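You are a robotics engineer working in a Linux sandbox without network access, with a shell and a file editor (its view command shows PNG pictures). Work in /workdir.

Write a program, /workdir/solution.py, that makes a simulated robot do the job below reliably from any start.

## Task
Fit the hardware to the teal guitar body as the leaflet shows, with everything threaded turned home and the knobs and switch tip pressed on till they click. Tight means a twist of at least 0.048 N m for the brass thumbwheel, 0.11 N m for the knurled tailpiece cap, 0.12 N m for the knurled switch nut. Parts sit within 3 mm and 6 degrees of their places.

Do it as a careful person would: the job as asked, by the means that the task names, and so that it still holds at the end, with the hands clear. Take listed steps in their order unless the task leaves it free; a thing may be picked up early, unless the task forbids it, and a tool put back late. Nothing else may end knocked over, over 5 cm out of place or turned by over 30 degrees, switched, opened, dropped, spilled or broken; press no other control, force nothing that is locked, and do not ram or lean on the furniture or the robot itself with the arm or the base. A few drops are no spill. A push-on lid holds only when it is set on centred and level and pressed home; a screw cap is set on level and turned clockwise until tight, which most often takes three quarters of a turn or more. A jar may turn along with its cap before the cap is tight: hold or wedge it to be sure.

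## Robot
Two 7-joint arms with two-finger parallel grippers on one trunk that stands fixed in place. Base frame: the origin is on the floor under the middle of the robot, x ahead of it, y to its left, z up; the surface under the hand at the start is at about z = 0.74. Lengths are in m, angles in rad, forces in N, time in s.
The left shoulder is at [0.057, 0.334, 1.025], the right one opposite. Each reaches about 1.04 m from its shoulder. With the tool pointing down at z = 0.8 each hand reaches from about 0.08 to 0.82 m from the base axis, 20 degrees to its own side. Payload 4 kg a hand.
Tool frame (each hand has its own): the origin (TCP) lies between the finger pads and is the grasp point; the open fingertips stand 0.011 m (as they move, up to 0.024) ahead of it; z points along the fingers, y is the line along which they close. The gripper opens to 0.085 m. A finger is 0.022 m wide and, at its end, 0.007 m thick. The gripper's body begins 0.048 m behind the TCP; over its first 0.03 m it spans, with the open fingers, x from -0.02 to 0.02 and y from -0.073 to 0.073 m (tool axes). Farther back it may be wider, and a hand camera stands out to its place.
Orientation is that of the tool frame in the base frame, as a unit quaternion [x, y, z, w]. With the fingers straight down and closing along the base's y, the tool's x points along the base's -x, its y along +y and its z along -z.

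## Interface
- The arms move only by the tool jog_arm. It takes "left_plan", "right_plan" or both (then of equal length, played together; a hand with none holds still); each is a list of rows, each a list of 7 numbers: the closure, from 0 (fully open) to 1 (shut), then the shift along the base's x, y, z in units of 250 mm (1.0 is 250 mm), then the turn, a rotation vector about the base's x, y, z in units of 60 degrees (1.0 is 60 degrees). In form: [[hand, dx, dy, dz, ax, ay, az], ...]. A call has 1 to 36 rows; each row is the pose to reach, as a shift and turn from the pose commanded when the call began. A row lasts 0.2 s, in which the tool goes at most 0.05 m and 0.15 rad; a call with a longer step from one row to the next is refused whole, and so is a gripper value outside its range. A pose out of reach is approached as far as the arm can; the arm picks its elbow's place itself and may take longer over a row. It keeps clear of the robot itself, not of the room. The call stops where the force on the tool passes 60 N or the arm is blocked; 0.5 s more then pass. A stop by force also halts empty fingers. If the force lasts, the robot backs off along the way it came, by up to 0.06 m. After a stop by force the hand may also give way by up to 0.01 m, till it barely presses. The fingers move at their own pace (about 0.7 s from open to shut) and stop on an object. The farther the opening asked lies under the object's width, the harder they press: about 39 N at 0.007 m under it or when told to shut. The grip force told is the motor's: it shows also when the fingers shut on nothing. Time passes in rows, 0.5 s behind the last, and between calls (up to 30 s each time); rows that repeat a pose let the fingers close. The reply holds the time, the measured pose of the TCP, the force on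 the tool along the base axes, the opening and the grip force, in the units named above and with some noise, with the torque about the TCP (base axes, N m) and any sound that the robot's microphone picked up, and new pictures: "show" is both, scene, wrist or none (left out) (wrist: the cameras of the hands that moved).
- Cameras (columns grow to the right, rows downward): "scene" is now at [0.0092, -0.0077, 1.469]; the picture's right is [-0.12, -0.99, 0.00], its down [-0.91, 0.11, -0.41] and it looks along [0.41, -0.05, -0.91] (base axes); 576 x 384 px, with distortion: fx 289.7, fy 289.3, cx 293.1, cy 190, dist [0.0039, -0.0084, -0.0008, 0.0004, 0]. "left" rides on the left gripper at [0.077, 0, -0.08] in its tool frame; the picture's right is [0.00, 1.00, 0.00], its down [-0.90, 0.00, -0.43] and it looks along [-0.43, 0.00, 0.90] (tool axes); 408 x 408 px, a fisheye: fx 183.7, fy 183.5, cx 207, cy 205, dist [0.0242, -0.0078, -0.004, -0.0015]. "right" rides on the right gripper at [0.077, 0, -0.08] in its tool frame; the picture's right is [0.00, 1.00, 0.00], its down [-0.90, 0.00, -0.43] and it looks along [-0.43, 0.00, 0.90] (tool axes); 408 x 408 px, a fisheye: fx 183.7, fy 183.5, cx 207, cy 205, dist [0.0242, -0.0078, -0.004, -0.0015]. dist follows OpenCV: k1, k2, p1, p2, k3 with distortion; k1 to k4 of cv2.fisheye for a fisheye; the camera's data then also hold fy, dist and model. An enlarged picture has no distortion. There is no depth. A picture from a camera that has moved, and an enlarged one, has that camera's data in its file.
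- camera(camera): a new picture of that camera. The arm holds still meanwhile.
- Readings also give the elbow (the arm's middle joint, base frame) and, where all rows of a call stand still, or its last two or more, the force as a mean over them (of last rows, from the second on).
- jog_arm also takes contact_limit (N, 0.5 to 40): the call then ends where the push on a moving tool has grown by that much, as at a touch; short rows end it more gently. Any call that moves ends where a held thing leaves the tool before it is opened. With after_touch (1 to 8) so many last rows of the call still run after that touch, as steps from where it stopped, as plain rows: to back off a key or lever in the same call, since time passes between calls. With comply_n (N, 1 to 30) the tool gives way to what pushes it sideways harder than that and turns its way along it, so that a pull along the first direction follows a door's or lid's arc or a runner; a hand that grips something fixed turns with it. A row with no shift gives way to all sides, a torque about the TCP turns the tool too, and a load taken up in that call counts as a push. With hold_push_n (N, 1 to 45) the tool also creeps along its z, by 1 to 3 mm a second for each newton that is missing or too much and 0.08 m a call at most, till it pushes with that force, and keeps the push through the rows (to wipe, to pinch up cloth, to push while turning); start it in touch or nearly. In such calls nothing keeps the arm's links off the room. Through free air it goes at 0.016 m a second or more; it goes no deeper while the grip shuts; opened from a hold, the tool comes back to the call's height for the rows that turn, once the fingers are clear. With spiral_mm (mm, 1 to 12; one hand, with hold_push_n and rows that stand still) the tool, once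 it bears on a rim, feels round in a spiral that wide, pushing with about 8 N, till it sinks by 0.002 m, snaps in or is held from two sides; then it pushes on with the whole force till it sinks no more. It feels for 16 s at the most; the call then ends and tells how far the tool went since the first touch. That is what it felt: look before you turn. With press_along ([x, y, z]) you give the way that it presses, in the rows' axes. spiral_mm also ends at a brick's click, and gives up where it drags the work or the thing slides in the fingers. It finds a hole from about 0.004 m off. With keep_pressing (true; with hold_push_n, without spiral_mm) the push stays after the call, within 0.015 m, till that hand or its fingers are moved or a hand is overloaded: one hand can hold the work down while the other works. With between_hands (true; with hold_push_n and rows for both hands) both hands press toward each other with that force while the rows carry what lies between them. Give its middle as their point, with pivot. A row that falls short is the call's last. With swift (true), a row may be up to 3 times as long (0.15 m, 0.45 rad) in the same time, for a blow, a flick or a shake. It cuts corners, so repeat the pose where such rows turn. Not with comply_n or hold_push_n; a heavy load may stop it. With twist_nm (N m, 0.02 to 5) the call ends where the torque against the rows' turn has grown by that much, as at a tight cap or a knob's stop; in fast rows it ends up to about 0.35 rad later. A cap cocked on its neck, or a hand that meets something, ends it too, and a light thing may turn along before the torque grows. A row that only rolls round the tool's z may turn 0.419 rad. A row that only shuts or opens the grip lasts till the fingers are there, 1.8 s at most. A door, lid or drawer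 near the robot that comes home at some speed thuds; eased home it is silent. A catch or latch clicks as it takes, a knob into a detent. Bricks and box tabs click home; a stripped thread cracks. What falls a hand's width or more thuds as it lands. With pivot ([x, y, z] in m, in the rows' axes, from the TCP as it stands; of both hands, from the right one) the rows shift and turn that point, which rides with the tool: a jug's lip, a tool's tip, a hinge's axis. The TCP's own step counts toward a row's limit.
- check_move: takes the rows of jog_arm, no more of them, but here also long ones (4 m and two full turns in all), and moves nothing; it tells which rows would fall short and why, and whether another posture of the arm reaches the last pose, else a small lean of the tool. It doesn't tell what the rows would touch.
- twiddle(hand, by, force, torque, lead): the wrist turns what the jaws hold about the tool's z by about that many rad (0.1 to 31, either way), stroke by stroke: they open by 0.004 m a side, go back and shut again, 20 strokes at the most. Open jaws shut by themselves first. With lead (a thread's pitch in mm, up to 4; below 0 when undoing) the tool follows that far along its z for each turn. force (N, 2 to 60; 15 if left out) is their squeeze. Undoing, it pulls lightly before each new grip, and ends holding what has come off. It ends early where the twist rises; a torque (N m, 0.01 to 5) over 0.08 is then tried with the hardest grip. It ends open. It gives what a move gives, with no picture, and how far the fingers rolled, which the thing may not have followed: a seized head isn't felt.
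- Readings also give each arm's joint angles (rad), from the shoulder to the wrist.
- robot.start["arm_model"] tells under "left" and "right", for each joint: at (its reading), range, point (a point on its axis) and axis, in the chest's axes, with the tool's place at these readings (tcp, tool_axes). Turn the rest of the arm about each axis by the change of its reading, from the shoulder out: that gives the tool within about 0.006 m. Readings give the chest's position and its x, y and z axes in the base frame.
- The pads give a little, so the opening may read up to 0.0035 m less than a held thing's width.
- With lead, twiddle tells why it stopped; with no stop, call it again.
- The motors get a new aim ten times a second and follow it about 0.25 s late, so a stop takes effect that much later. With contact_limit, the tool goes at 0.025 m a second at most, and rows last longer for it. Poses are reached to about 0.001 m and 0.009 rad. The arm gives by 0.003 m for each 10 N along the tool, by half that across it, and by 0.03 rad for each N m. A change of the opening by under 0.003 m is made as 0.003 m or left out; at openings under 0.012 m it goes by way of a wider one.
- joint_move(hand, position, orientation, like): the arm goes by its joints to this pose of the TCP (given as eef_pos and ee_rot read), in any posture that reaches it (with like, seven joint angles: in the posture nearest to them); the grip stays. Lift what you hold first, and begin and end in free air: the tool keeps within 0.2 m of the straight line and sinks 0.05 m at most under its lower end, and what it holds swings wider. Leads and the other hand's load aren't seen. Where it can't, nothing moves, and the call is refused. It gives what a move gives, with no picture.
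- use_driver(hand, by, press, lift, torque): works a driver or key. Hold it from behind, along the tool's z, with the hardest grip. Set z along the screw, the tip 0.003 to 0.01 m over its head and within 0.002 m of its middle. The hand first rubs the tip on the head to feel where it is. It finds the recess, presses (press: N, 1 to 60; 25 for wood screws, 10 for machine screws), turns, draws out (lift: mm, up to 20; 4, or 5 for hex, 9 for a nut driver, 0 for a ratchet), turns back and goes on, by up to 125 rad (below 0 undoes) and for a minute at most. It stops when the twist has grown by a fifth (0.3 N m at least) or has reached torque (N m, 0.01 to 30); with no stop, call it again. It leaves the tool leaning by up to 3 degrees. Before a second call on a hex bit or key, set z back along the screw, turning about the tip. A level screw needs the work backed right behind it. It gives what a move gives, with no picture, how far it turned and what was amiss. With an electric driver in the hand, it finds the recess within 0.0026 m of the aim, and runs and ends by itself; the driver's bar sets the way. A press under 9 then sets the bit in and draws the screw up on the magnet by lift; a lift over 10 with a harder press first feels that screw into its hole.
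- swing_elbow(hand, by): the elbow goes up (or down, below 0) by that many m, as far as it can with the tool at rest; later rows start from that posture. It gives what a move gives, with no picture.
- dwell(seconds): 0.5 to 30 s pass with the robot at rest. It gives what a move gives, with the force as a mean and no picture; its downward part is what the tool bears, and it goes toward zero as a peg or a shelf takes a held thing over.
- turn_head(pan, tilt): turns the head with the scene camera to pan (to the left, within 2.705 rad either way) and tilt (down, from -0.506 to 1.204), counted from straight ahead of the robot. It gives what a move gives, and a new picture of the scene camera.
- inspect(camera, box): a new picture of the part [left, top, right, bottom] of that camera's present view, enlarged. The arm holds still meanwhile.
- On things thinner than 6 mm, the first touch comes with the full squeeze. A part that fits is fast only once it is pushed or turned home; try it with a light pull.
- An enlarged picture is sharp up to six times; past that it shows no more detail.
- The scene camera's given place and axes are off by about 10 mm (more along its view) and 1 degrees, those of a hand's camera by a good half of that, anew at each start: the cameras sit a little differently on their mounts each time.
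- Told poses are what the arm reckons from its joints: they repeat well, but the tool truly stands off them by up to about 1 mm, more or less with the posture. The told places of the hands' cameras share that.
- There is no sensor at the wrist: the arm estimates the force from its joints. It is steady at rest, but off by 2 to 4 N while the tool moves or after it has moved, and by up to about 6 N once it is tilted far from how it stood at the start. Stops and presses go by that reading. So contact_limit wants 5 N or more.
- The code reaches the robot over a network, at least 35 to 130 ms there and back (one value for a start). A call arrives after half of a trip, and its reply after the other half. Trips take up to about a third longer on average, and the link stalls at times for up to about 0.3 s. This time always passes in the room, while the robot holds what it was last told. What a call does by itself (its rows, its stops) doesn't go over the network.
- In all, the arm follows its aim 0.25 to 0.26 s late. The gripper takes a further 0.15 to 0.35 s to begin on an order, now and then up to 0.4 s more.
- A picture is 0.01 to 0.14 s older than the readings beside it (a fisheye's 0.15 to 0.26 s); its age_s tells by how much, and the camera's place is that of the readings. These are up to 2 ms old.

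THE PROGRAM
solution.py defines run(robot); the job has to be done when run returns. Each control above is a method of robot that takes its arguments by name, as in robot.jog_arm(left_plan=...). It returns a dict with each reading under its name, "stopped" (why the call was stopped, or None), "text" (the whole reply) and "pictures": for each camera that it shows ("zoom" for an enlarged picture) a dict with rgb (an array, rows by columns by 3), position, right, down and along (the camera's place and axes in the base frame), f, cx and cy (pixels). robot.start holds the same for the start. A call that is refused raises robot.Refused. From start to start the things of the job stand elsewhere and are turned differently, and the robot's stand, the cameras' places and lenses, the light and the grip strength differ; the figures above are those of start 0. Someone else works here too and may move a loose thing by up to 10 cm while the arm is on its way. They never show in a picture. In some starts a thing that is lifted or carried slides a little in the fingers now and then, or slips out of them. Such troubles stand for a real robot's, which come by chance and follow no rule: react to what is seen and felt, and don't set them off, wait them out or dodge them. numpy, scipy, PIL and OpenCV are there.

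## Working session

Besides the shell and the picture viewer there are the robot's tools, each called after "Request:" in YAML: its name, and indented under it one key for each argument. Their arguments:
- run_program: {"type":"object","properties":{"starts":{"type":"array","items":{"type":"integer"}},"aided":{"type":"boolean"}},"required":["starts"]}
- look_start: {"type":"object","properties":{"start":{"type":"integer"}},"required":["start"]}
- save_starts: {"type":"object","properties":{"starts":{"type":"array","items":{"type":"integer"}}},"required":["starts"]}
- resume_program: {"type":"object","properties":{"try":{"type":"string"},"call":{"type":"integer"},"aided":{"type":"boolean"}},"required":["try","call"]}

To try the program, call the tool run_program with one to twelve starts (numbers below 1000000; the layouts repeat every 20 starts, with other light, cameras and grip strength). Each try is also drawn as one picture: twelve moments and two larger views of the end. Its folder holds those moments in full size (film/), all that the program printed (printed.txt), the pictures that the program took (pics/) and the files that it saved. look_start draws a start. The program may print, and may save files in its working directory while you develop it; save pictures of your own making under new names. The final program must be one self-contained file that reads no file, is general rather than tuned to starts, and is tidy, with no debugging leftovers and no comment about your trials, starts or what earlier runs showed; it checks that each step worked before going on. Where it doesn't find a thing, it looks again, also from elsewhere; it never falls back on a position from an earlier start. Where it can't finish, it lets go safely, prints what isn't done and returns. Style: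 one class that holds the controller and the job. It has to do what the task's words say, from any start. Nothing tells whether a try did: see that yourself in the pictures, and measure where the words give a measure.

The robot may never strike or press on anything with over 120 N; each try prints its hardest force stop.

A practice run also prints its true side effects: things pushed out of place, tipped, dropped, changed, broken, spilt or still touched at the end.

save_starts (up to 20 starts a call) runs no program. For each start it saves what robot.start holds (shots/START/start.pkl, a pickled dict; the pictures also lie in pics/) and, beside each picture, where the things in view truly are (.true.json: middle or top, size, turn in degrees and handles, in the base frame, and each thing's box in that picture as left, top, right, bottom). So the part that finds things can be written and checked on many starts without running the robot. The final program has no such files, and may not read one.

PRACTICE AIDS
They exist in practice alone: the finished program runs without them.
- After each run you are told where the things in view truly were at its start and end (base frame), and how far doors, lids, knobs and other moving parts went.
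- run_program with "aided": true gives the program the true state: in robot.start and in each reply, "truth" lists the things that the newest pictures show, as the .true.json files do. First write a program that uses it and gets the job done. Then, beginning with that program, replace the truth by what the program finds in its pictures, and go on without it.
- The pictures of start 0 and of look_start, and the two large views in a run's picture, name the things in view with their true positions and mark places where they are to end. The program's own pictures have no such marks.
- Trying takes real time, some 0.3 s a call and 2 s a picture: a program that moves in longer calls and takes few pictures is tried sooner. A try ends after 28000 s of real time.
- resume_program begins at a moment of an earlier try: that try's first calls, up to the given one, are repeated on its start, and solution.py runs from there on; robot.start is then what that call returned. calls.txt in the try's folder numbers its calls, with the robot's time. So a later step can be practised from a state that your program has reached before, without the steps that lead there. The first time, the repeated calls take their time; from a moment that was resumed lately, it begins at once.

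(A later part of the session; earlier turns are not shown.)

```bash
cd /workdir && ls -la . src runs && wc -l src/*.py && cat build.sh
```

```text
.:
total 324
drwxr-xr-x  9 agent agent  4096 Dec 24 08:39 .
drwxr-xr-x 22 root  root   4096 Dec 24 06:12 ..
drwxr-xr-x  2 agent agent  4096 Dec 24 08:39 __pycache__
-rwxr-xr-x  1 agent agent   365 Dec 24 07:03 build.sh
-rw-r--r--  1 agent agent  3999 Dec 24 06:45 dev.py
-rw-r--r--  1 agent agent  2881 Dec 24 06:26 devbase.py
-rw-r--r--  1 agent agent  1336 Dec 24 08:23 devtail.py
-rw-r--r--  1 agent agent  2238 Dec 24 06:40 exp1.py
-rw-r--r--  1 agent agent   787 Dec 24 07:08 exp2.py
-rw-r--r--  1 agent agent   772 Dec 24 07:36 exp3.py
-rw-r--r--  1 agent agent  1373 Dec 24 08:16 exp4.py
-rw-r--r--  1 agent agent  2782 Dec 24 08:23 exp5.py
-rw-r--r--  1 agent agent  5092 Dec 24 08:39 exp6.py
drwxr-xr-x  2 agent agent  4096 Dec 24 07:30 found
-rw-r--r--  1 agent agent   714 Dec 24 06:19 lib0.py
-rw-r--r--  1 agent agent  2890 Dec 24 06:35 m_body.py
-rw-r--r--  1 agent agent  1525 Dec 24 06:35 m_body2.py
-rw-r--r--  1 agent agent   877 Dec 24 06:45 m_body3.py
-rw-r--r--  1 agent agent  2938 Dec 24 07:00 m_fing.py
-rw-r--r--  1 agent agent  1954 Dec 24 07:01 m_outline.py
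-rw-r--r--  1 agent agent  4291 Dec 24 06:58 m_parts.py
-rw-r--r--  1 agent agent  2249 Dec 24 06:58 m_posts.py
-rw-r--r--  1 agent agent  3132 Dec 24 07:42 m_shapes2.py
-rw-r--r--  1 agent agent  2416 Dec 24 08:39 mock0.py
-rw-r--r--  1 agent agent   653 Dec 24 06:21 mont.py
-rw-r--r--  1 agent agent  2974 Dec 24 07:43 offl.py
-rw-r--r--  1 agent agent  2255 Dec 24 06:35 par0.pkl
-rw-r--r--  1 agent agent  1633 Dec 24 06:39 par1.pkl
-rw-r--r--  1 agent agent  2741 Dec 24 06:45 par2.pkl
-rw-r--r--  1 agent agent   587 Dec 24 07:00 par3.pkl
drwxr-xr-x  2 agent agent  4096 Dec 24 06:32 pics
drwxr-xr-x 42 agent agent  4096 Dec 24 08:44 runs
-rw-r--r--  1 agent agent  1433 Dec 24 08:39 seed.py
drwxr-xr-x 22 agent agent  4096 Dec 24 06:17 shots
-rw-r--r--  1 agent agent 96516 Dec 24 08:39 solution.py
drwxr-xr-x  2 agent agent  4096 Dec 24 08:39 src
drwxr-xr-x  3 agent agent  4096 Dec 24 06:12 start0
-rw-r--r--  1 agent agent   466 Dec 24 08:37 strips.py
-rw-r--r--  1 agent agent   438 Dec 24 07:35 t_col.py
-rw-r--r--  1 agent agent  1093 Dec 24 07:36 t_crop.py
-rw-r--r--  1 agent agent  1794 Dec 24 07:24 t_find.py
-rw-r--r--  1 agent agent 52860 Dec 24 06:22 truth.pkl

runs:
total 168
drwxr-xr-x 42 agent agent 4096 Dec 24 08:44 .
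drwxr-xr-x  9 agent agent 4096 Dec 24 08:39 ..
drwxr-xr-x  3 agent agent 4096 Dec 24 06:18 002_start1
drwxr-xr-x  4 agent agent 4096 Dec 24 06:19 003_start0
drwxr-xr-x  4 agent agent 4096 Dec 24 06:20 004_start0
drwxr-xr-x  4 agent agent 4096 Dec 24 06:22 005_start0
drwxr-xr-x  4 agent agent 4096 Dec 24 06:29 006_start0
drwxr-xr-x  4 agent agent 4096 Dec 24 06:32 007_start0
drwxr-xr-x  4 agent agent 4096 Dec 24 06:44 008_start0
drwxr-xr-x  4 agent agent 4096 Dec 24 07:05 009_start0
drwxr-xr-x  4 agent agent 4096 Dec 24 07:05 009_start1
drwxr-xr-x  4 agent agent 4096 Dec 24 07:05 009_start2
drwxr-xr-x  4 agent agent 4096 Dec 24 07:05 009_start4
drwxr-xr-x  4 agent agent 4096 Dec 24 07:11 010_start10
drwxr-xr-x  4 agent agent 4096 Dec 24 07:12 010_start11
drwxr-xr-x  4 agent agent 4096 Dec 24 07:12 010_start12
drwxr-xr-x  4 agent agent 4096 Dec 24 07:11 010_start13
drwxr-xr-x  4 agent agent 4096 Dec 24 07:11 010_start14
drwxr-xr-x  4 agent agent 4096 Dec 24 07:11 010_start15
drwxr-xr-x  4 agent agent 4096 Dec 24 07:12 010_start3
drwxr-xr-x  4 agent agent 4096 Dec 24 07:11 010_start5
drwxr-xr-x  4 agent agent 4096 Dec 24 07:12 010_start6
drwxr-xr-x  4 agent agent 4096 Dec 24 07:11 010_start7
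drwxr-xr-x  4 agent agent 4096 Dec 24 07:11 010_start8
drwxr-xr-x  4 agent agent 4096 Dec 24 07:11 010_start9
drwxr-xr-x  4 agent agent 4096 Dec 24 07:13 011_start16
drwxr-xr-x  4 agent agent 4096 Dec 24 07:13 011_start17
drwxr-xr-x  4 agent agent 4096 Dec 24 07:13 011_start18
drwxr-xr-x  4 agent agent 4096 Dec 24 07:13 011_start19
drwxr-xr-x  4 agent agent 4096 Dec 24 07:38 012_start15
drwxr-xr-x  4 agent agent 4096 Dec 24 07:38 012_start2
drwxr-xr-x  4 agent agent 4096 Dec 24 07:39 012_start7
drwxr-xr-x  4 agent agent 4096 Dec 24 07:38 012_start8
drwxr-xr-x  4 agent agent 4096 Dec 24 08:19 013_start1
drwxr-xr-x  4 agent agent 4096 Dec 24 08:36 014_start0
drwxr-xr-x  4 agent agent 4096 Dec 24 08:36 014_start1
drwxr-xr-x  4 agent agent 4096 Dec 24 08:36 014_start16
drwxr-xr-x  4 agent agent 4096 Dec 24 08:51 015_start0
drwxr-xr-x  4 agent agent 4096 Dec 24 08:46 015_start13
drwxr-xr-x  4 agent agent 4096 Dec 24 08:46 015_start14
drwxr-xr-x  4 agent agent 4096 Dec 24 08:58 015_start16
drwxr-xr-x  4 agent agent 4096 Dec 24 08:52 015_start3

src:
total 80
drwxr-xr-x 2 agent agent  4096 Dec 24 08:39 .
drwxr-xr-x 9 agent agent  4096 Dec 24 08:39 ..
-rw-r--r-- 1 agent agent  9191 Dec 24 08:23 core.py
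-rw-r--r-- 1 agent agent 11518 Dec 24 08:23 find.py
-rw-r--r-- 1 agent agent  7741 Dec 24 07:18 fit.py
-rw-r--r-- 1 agent agent 12161 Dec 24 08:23 grasp.py
-rw-r--r-- 1 agent agent  7295 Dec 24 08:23 motion.py
-rw-r--r-- 1 agent agent  5381 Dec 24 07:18 see.py
-rw-r--r-- 1 agent agent  9576 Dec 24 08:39 shapes.py
  232 src/core.py
  229 src/find.py
  145 src/fit.py
  186 src/grasp.py
  157 src/motion.py
   87 src/see.py
  153 src/shapes.py
 1189 total
#!/bin/bash
# build.sh [extra files appended after devtail]
cd /workdir
F="src/core.py src/shapes.py src/fit.py"; for f in find motion see grasp job; do [ -f src/$f.py ] && F="$F src/$f.py"; done
if [ "$1" = final ]; then cat $F src/end.py > solution.py; else cat $F devtail.py "$@" > solution.py; fi
cat $F > /tmp/lib_solution.py
python3 -m py_compile solution.py
```

```bash
cd /workdir && cat src/core.py src/shapes.py
```

```text
import math

import cv2
import numpy as np
from scipy.spatial.transform import Rotation


class Record:
    def __init__(self, **fields):
        vars(self).update(fields)


# ---------------------------------------------------------------- poses (4x4, mm and rad)

UP = np.array([0.0, 0.0, 1.0])


def pose(p=(0, 0, 0), turn=(0, 0, 0)):
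    T = np.eye(4)
    T[:3, :3] = cv2.Rodrigues(np.array(turn, float))[0]
    T[:3, 3] = p
    return T


def shift(x=0.0, y=0.0, z=0.0):
    return pose((x, y, z))


def spin(x=0.0, y=0.0, z=0.0):
    return pose(turn=(x, y, z))


def inverse(T):
    out = np.eye(4)
    out[:3, :3] = T[:3, :3].T
    out[:3, 3] = -T[:3, :3].T @ T[:3, 3]
    return out


def apply(T, points):
    return np.asarray(points, float) @ T[:3, :3].T + T[:3, 3]


def turn_of(T):
    return Rotation.from_matrix(T[:3, :3]).as_rotvec()


def twist_of(T):
    return np.r_[T[:3, 3], turn_of(T)]


def placed(T, p):
    out = T.copy()
    out[:3, 3] = p
    return out


def heading(v):
    return math.atan2(v[1], v[0])


def wrap(angle, period=2 * math.pi):
    return (angle + period / 2) % period - period / 2


def norm(v):
    return float(np.linalg.norm(v))


# ---------------------------------------------------------------- solids and their edges

def solid(profile, at=(0, 0), core=(0, 0), hollow=False, rims=None, sides=True, knurled=False):
    """A rectangle of half sizes `core`, widened by the radii of `profile`: (radius, height) pairs.

    `rims` lists the profile's corners that show as edges even inside its outline (all of them if left out).
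    """
    profile = np.array(profile, float)
    return Record(at=np.array(at, float), core=np.array(core, float), r=profile[:, 0], z=profile[:, 1],
                  hollow=hollow, rims=range(len(profile)) if rims is None else rims, sides=sides, knurled=knurled)


def inside(solids, points, margin=0.0):
    """Which points lie in the solids grown by `margin`; hollow ones cut into those before them."""
    x, y, z = points[..., 0], points[..., 1], points[..., 2]
    hit = np.zeros(x.shape, bool)
    for s in solids:
        grow = -margin if s.hollow else margin
        ends = abs(margin) if s.hollow and margin < 0 else grow
        dx, dy = np.abs(x - s.at[0]) - s.core[0], np.abs(y - s.at[1]) - s.core[1]
        out = np.hypot(np.maximum(dx, 0), np.maximum(dy, 0)) + np.minimum(np.maximum(dx, dy), 0)
        here = (z >= s.z[0] - ends) & (z <= s.z[-1] + ends) & (out <= np.interp(z, s.z, s.r) + grow)
        hit = hit & ~here if s.hollow else hit | here
    return hit


def rim_samples(s, k, step):
    """Points and tangents round the k-th corner of a solid's profile."""
    r, (a, b) = s.r[k], s.core
    count = max(int(r * math.pi / 2 / step + 0.5), 0 if a or b else 3)
    points, tangents = [], []
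    for q, (sx, sy) in enumerate(((1, 1), (-1, 1), (-1, -1), (1, -1))):
        t = (q + (np.arange(count) + 0.5) / max(count, 1)) * math.pi / 2
        points.append(np.c_[sx * a + r * np.cos(t), sy * b + r * np.sin(t)])
        tangents.append(np.c_[-np.sin(t), np.cos(t)])
        half = b if q % 2 else a
        n = int(2 * half / step + 0.5)
        t = ((np.arange(n) + 0.5) / max(n, 1) * 2 - 1) * half
        edge = np.full(n, sx * (a + r) if q % 2 else sy * (b + r))
        points.append(np.c_[edge, t] if q % 2 else np.c_[t, edge])
        tangents.append(np.tile((0.0, 1.0) if q % 2 else (1.0, 0.0), (n, 1)))
    points, tangents = np.vstack(points) + s.at, np.vstack(tangents)
    return np.c_[points, np.full(len(points), s.z[k])], np.c_[tangents, np.zeros(len(points))]


def side_samples(s, eye, step):
    """Points and tangents along the two outlines that a solid's wall shows from `eye`."""
    points, tangents = [np.zeros((0, 3))], [np.zeros((0, 3))]
    for r0, z0, r1, z1 in zip(s.r, s.z, s.r[1:], s.z[1:]):
        n = int((z1 - z0) / step + 0.3)
        for sign in (1, -1) if n else ():
            corner = s.at
            for _ in range(2):
                d = eye[:2] - corner
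                cos = (r0 + (r1 - r0) / (z1 - z0) * (eye[2] - z0)) / max(norm(d), 1e-6)
                angle = heading(d) + sign * math.acos(min(1.0, max(-1.0, cos)))
                out = np.array([math.cos(angle), math.sin(angle)])
                corner = s.at + np.sign(out) * s.core
            if abs(cos) < 0.9:
                a, b = np.r_[corner + r0 * out, z0], np.r_[corner + r1 * out, z1]
                points.append(a + np.outer((np.arange(n) + 0.5) / n, b - a))
                tangents.append(np.tile((b - a) / norm(b - a), (n, 1)))
    return np.vstack(points), np.vstack(tangents)


def horizon_samples(s, k, eye, step):
    """The stretch of a rim that lies on the solid's outline as seen from `eye`."""
    points, tangents = rim_samples(s, k, step)
    ray = eye - points
    out = ray[:, 0] * tangents[:, 1] - ray[:, 1] * tangents[:, 0]
    r, z = np.r_[-1, s.r, -1], np.r_[s.z[0], s.z, s.z[-1]]
    below, above = (out * (z[i + 1] - z[i]) > ray[:, 2] * (r[i + 1] - r[i]) for i in (k, k + 1))
    return points[below != above], tangents[below != above]


def knurl_samples(s, eye, step):
    """A few of the ridges on a knurled wall that faces `eye`."""
    angles = heading(eye) + np.array([-0.7, -0.25, 0.25, 0.7] if math.hypot(*eye[:2]) > 1.3 * abs(eye[2]) else [])
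    points = [(s.r[0] * math.cos(a), s.r[0] * math.sin(a), z) for a in angles for z in np.arange(s.z[0] + 2, s.z[-1] - 1, step)]
    return np.reshape(points, (-1, 3)), np.tile(UP, (len(points), 1))


def all_edges(solids, eye, step):
    pieces = [rim_samples(s, k, step) for s in solids for k in s.rims]
    for s in solids:
        if s.sides and not s.hollow:
            pieces += [horizon_samples(s, k, eye, step) for k in range(len(s.z)) if k not in s.rims]
            pieces += [side_samples(s, eye, step)] + ([knurl_samples(s, eye, step)] if s.knurled else [])
    return np.vstack([p for p, _ in pieces]), np.vstack([t for _, t in pieces])


def hidden(solids, points, eye, margin=-0.15):
    """Which points have one of the solids between them and `eye`."""
    ray = eye - points
    ray /= np.linalg.norm(ray, axis=1, keepdims=True)
    steps = np.r_[0.6, np.arange(1.2, 20, 1.4), np.geomspace(21, 110, 8)]
    return inside(solids, points[:, None] + ray[:, None] * steps[:, None], margin).any(axis=1)


# ---------------------------------------------------------------- pictures

def camera_pose(picture):
    axes = np.column_stack([picture[k] for k in ("right", "down", "along")])
    u, _, vt = np.linalg.svd(axes)
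    T = np.eye(4)
    T[:3, :3], T[:3, 3] = u @ vt, 1000 * np.array(picture["position"])
    return T


def project(lens, points):
    """Pixels of points given in the camera's frame."""
    x, y, z = points[..., 0], points[..., 1], points[..., 2]
    if lens.dist is None:
        scale = 1 / np.maximum(z, 1.0)
    else:
        r = np.maximum(np.hypot(x, y), 1e-9)
        t = np.arctan2(r, z)
        scale = t * (1 + sum(k * t ** (2 * i + 2) for i, k in enumerate(lens.dist))) / r
    return np.stack([lens.cx + lens.fx * x * scale, lens.cy + lens.fy * y * scale], axis=-1)


def lens_of(picture):
    fisheye = picture.get("model") == "fisheye"
    return Record(fx=picture["f"], fy=picture.get("fy", picture["f"]), cx=picture["cx"], cy=picture["cy"],
                  dist=list(picture["dist"]) if fisheye else None, size=picture["rgb"].shape[1::-1])


def prepare(rgb):
    """The picture smoothed and brought to a common brightness, and the gradient that its grain gives."""
    image = cv2.GaussianBlur(rgb.astype(np.float32), (0, 0), 0.8)
    image *= 130 / max(float(np.percentile(image.max(axis=2), 60)), 60.0)
    slope = np.linalg.norm(image[1:-1, 2:] - image[1:-1, :-2], axis=2) / 2
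    return image, float(np.percentile(slope, 40))


def sample(image, pixels):
    flat = pixels.reshape(len(pixels), -1, 2).astype(np.float32)
    values = cv2.remap(image, flat, None, cv2.INTER_LINEAR, borderMode=cv2.BORDER_REPLICATE)
    return values.reshape(pixels.shape[:-1] + image.shape[2:])


def in_frame(lens, pixels, border=2):
    return ((pixels >= border) & (pixels <= np.array(lens.size) - 1 - border)).all(axis=-1)


def edge_strength(view, pixels, normals, reach):
    """How clearly (0 to 1) an edge crosses each normal at every whole pixel within `reach`."""
    along = normals[:, ::-1] * (1, -1)
    across = np.arange(-reach - 2, reach + 3)
    taps = np.linspace(-2.4, 2.4, 5)
    grid = (pixels[:, None, None] + across[:, None, None] * normals[:, None, None]
            + taps[:, None] * along[:, None, None])
    colours = sample(view.image, grid)
    slope = (colours[:, 2:] - colours[:, :-2]) / 2
    level = np.linalg.norm(slope.mean(axis=2), axis=-1)
    aslant = np.linalg.norm(colours[:, 1:-1, -1] - colours[:, 1:-1, 0], axis=-1) / 4.8
    peak = (level[:, 1:-1] >= level[:, :-2]) & (level[:, 1:-1] > level[:, 2:])
    bend = np.minimum(level[:, :-2] - 2 * level[:, 1:-1] + level[:, 2:], -1e-6)
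    offset = across[2:-2] + np.clip((level[:, :-2] - level[:, 2:]) / (2 * bend), -0.5, 0.5)
    clear = np.maximum(level - 0.7 * aslant - 0.6 * view.grain, 0)[:, 1:-1]
    return peak * clear / (clear + 2.0 + view.grain), offset


# ---------------------------------------------------------------- what the things look like (mm)

def block(a, b, corner, z0, z1, **options):
    return solid([(corner, z0), (corner, z1)], core=(a - corner, b - corner), **options)


def drum(r, z0, z1, **options):
    return solid([(r, z0), (r, z1)], **options)


def pin(r, z0, z1, at):
    return solid([(r, z0), (r, z1 - 1), (r - 1, z1)], at=at, rims=[1, 2])


def poles(r, z):
    return [drum(r, z - 0.1, z, at=(10.2 * i - 25.5, y), rims=[1], sides=False) for i in range(6) for y in (9.5, -9.5)]


def kind(name, hand, solids, half, height, tone, rests, flips=False, bonus=0.0):
    """A sort of part: z is its way up, x its length; `flips` if it is the same upside down."""
    return Record(name=name, hand=hand, solids=solids, half=half, height=height, tone=tone, rests=rests,
                  flips=flips, bonus=bonus, round=half[0] == half[1])


TIPPED = 30
TONES = {"grey": ((0.28, 0.6), (0.85, 1.12), (0.75, 1.15)), "metal": ((0.22, 2), (0.75, 1.15), (0.42, 1.2)),
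         "silver": ((0.45, 2), (0.75, 1.15), (0.42, 1.2)),
         "black": ((0, 0.27), (0.75, 1.2), (0.55, 1.3)), "cream": ((0.35, 2), (0.8, 1.08), (0.5, 0.92)),
         "brass": ((0.35, 2), (0.7, 1.05), (0.25, 0.8)), "amber": ((0.35, 2), (0.4, 0.78), (0, 0.27))}
KNOB = [solid([(11.3, 0), (11.9, 0.6), (11.55, 14), (10.2, 16.2)], rims=[0, 3]), drum(5.8, 16.2, 16.6, rims=[1], sides=False),
        drum(3.1, 0, 12, hollow=True, rims=[0])]
PAD = kind("foam pad", "right", [block(32.9, 16.8, 0.5, 0, 11.8)], (33, 17), 12, "grey", (0,), flips=True)
SILVER = kind("silver pickup", "right", [block(34.7, 18.8, 3, 0, 27.5)] + poles(2.45, 27.7), (35, 19), 28, "silver", (0,), bonus=0.15)
BLACK = kind("black pickup", "right", [block(34.9, 18.9, 3, 0, 24.1)]
             + [block(34.9, 9.15, 9.15, 24.1, 27.3, at=(0, y), rims=[1]) for y in (9.5, -9.5)] + poles(2.35, 27.8),
             (35, 19), 28, "black", (0,), bonus=0.1)
RING = kind("pickup ring", "right", [block(43.8, 23.3, 3, 0, 8.9), block(35.7, 19.7, 2, 0, 8.9, hollow=True)],
            (44, 23.5), 9, "cream", (0,), flips=True, bonus=0.15)
WHEEL = kind("thumbwheel", "left", [drum(8.8, 0, 5), drum(2.65, 0, 5, hollow=True)], (9, 9), 5, "brass", (0,), flips=True)
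BRIDGE = kind("saddle bridge", "left", [block(43.8, 6.75, 0.3, 0, 8.8)]
              + [drum(3.15, 0, 8.8, at=(x, 0), hollow=True) for x in (37, -37)], (44, 7), 12, "metal", (0, 90))
BAR = kind("tailpiece", "left", [block(50.7, 8.85, 0.3, 0, 13.7)]
           + [drum(4.6, 0, 13.7, at=(x, 0), hollow=True) for x in (41, -41)], (51, 9), 14, "metal", (0, 90), flips=True)
CAP = kind("tailpiece cap", "left", [drum(7.85, 0, 13.8, knurled=True), drum(4.1, 0, 10, hollow=True, rims=[0])], (8, 8), 14, "metal",
           (0, TIPPED, 90, 180))
JACK = kind("jack plate", "left", [solid([(8.1, 0), (9.6, 1.3), (9.6, 19.5)], rims=[1]),
                                   solid([(16, 19.5), (16, 20.3), (15, 21.6)], rims=[2]), drum(7.5, 21.6, 24.1),
                                   drum(4.6, 24.1, 25.4, rims=[1]), drum(3.2, 10, 25.4, hollow=True, rims=[1])],
            (16, 16), 25.4, "metal", (0, 71), bonus=0.15)
WASHER = kind("switch washer", "right", [drum(15, 0, 2), drum(6.4, 0, 2, hollow=True)], (15, 15), 2, "cream", (0,), flips=True)
NUT = kind("switch nut", "right", [drum(9.7, 0, 6), drum(6.3, 0, 6, hollow=True)], (10, 10), 6, "metal", (0,), flips=True)
AMBER = kind("amber knob", "left", KNOB, (11.8, 11.8), 16.6, "amber", (0, TIPPED, 90, 180), bonus=0.08)
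VOLUME = kind("black knob", "left", KNOB, (11.8, 11.8), 16.6, "black", (0, TIPPED, 90, 180), bonus=0.08)
TIP = kind("switch tip", "right", [solid([(3.8, 0), (5, 4.2), (5, 13.9), (3.8, 17.2)], rims=[0, 3]),
                                   drum(2.1, 0, 10, hollow=True, rims=[0])], (5, 5), 17.2, "cream", (0, 90, 180))

# The body's frame lies in its face: x across, y toward the tail.
BODY_HEIGHT = 44.0
CAVITY_DEPTH = 26.0
BRIDGE_CAVITY, NECK_CAVITY = (0, 29.3), (0, -56.7)
POSTS, STUDS = [(37, 81.3), (-37, 81.3)], [(41, 129.3), (-41, 129.3)]
POTS = [(-114, 133.3), (-118, 85.3), (-104, 38.3), (-90, -8.7)]
SWITCH, JACK_HOLE = (-92, -60.7), (-72, 173.3)
FITTINGS = (
    [s for at in POSTS for s in (drum(5.2, 0, 2.5, at=at, rims=[1], sides=False), pin(2.45, 2.5, 19, at))]
    + [s for at in STUDS for s in (drum(7, 0, 3, at=at, rims=[1], sides=False), pin(3.95, 3, 25, at))]
    + [s for at in POTS for s in (drum(5.5, 0, 2, at=at, rims=[], sides=False), pin(2.95, 2, 16, at))]
    + [solid([(5.95, 0), (5.95, 7.2), (5.3, 7.9)], at=SWITCH, rims=[0, 2]), drum(3.4, 7.9, 13.4, at=SWITCH, rims=[1]),
       pin(1.95, 13.4, 26, SWITCH)])
RECESSES = (
    [block(36, 20, 3, -CAVITY_DEPTH, 0, at=at, hollow=True, rims=[1]) for at in (BRIDGE_CAVITY, NECK_CAVITY)]
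    + [block(28, 37, 3, -15.7, 0, at=(0, -135), hollow=True, rims=[]),
       drum(10.3, -25, 0, at=JACK_HOLE, hollow=True, rims=[1])]
    + [drum(2.1, -15.8, -15.7, at=(x, y), hollow=True, rims=[1]) for x in (18, -18) for y in (-110.7, -152.7)])
BODY = [block(110, 190, 1, -BODY_HEIGHT, 0, rims=[], sides=False)] + RECESSES + FITTINGS
OUTLINE = np.array([
    (-86, 206), (-118, 186), (-138, 166), (-153, 136), (-158, 105), (-154, 71), (-132, 6), (-126, -48), (-131, -119),
    (-124, -148), (-112, -158), (-100, -156), (-74, -128), (-62, -125), (-48, -131), (-40, -146), (-34, -171), (33, -172),
    (43, -156), (58, -160), (69, -172), (78, -200), (92, -219), (108, -212), (119, -198), (128, -170), (128, -142),
    (110, -70), (108, -44), (114, -16), (144, 39), (156, 74), (158, 112), (148, 148), (120, 182), (88, 204), (44, 216),
    (0, 220), (-55, 214)], float)

BOARD_HEIGHT, STAND_HEIGHT = 8.0, 7.0
BOARD = [block(160, 100, 0.5, 0, BOARD_HEIGHT, rims=[1], sides=False)]
LEAFLET = [block(148.5, 210, 0.5, -3, 0, at=(148.5, 0), rims=[1], sides=False)]
LEAFLET_LEAN = spin(y=-math.pi / 3)


def tip_reach(width):
    """How far the fingertips stand ahead of the TCP."""
    return math.sqrt(59.2 ** 2 - (width / 2 - 4.9) ** 2) - 33.4


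def gripper_boxes(width):
    """The hand as boxes in the tool's frame: their low and high corners."""
    y, z = width / 2, tip_reach(width)
    half = [((-11, y, z - 37.5), (11, y + 6.7, z)), ((-7, y + 6, z - 38), (7, y + 11, z - 3)),
            ((-7, y + 6, z - 38), (7, y + 15, z - 9)), ((-14, y + 1, z - 60), (14, y + 19, z - 36)),
            ((-20, y + 1, -60), (20, y + 33, z - 42)), ((-20, 0, -90), (20, max(y + 33, 64), -48))]
    boxes = half + [((lo[0], -hi[1], lo[2]), (hi[0], -lo[1], hi[2])) for lo, hi in half]
    return np.array(boxes + [((-40, -44, -200), (40, 44, -80))], float)


def finger_edges(width):
    """Points and tangents on the edges of the pads that a hand's own camera sees."""
    tip = tip_reach(width)
    back, lines = tip - 37.5, []
    for side in (1, -1):
        face, seam, outer = (side * (width / 2 + y) for y in (0.05, 1.65, 6.65))
        lines += [((11, seam, back), (11, seam, tip - 5), 14), ((11, outer, back), (11, outer, tip - 5), 14),
                  ((-11, face, back), (-11, face, tip - 5), 14), ((11, face, back), (11, outer, back), 6),
                  ((-6, face, tip), (6, face, tip), 8), ((9.6, face, tip - 1.4), (9.6, outer, tip - 1.4), 6),
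                  ((-11, face, back), (-11, seam, back), 2), ((11, face, back), (-11, face, back), 8)]
    points = np.vstack([a + np.outer((np.arange(n) + 0.5) / n, np.subtract(b, a)) for a, b, n in lines])
    tangents = np.vstack([np.tile(np.subtract(b, a) / norm(np.subtract(b, a)), (n, 1)) for a, b, n in lines])
    return points, tangents




def gripper_skin(width):
    """Points all over the hand and its camera, in the tool's frame."""
    points = []
    for low, high in [*gripper_boxes(width), CAMERA_BOX]:
        counts = np.ceil(np.subtract(high, low) / (4 if high[2] > -10 else 9)).astype(int) + 1
        grid = np.stack(np.meshgrid(*map(np.linspace, low, high, counts)), axis=-1).reshape(-1, 3)
        points.append(grid[((grid == low) | (grid == high)).any(axis=1)])
    return np.vstack(points)


CAMERA_BOX = (30, -25, -130), (105, 25, -68)

# How high above a part's foot the fingertips take it, and how wide it is there.
GRIPS = {PAD.name: (5, 33.6), SILVER.name: (18.5, 37.6), BLACK.name: (18, 37.8), RING.name: (1.5, 46.6), WHEEL.name: (0, 17.6),
         BRIDGE.name: (1.5, 13.5), BAR.name: (2, 17.7), CAP.name: (2, 15.7), JACK.name: (18.3, 32), WASHER.name: (-1, 30),
         NUT.name: (0.7, 19.4), AMBER.name: (3, 23.5), VOLUME.name: (3, 23.5), TIP.name: (4, 10)}


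def seat(kind, at, z, entry, finish="lay", twist=0.0):
    """A part's place on the body, the height at which it meets its post or recess, and how it is made fast."""
    return Record(kind=kind, pose=shift(*at, z), entry=entry, finish=finish, twist=twist, part=None)


def leaflet_steps():
    return ([seat(PAD, at, -CAVITY_DEPTH, 0) for at in (BRIDGE_CAVITY, NECK_CAVITY)]
            + [seat(BLACK, BRIDGE_CAVITY, -14, 0), seat(SILVER, NECK_CAVITY, -14, 0)]
            + [seat(RING, at, 0, 12) for at in (BRIDGE_CAVITY, NECK_CAVITY)]
            + [seat(WHEEL, at, 3, 19, "screw", 0.048) for at in POSTS]
            + [seat(BAR, (0, STUDS[0][1]), 3, 25), seat(BRIDGE, (0, POSTS[0][1]), 8, 19)]
            + [seat(CAP, at, 16.7, 25, "screw", 0.11) for at in STUDS]
            + [seat(JACK, JACK_HOLE, -19.5, 0), seat(WASHER, SWITCH, 0, 8), seat(NUT, SWITCH, 2, 8, "screw", 0.12)]
            + [seat(kind, at, 3.5, 16, "press") for kind, at in zip((AMBER, AMBER, VOLUME, VOLUME), POTS)]
            + [seat(TIP, SWITCH, 14.2, 26, "press")])
```

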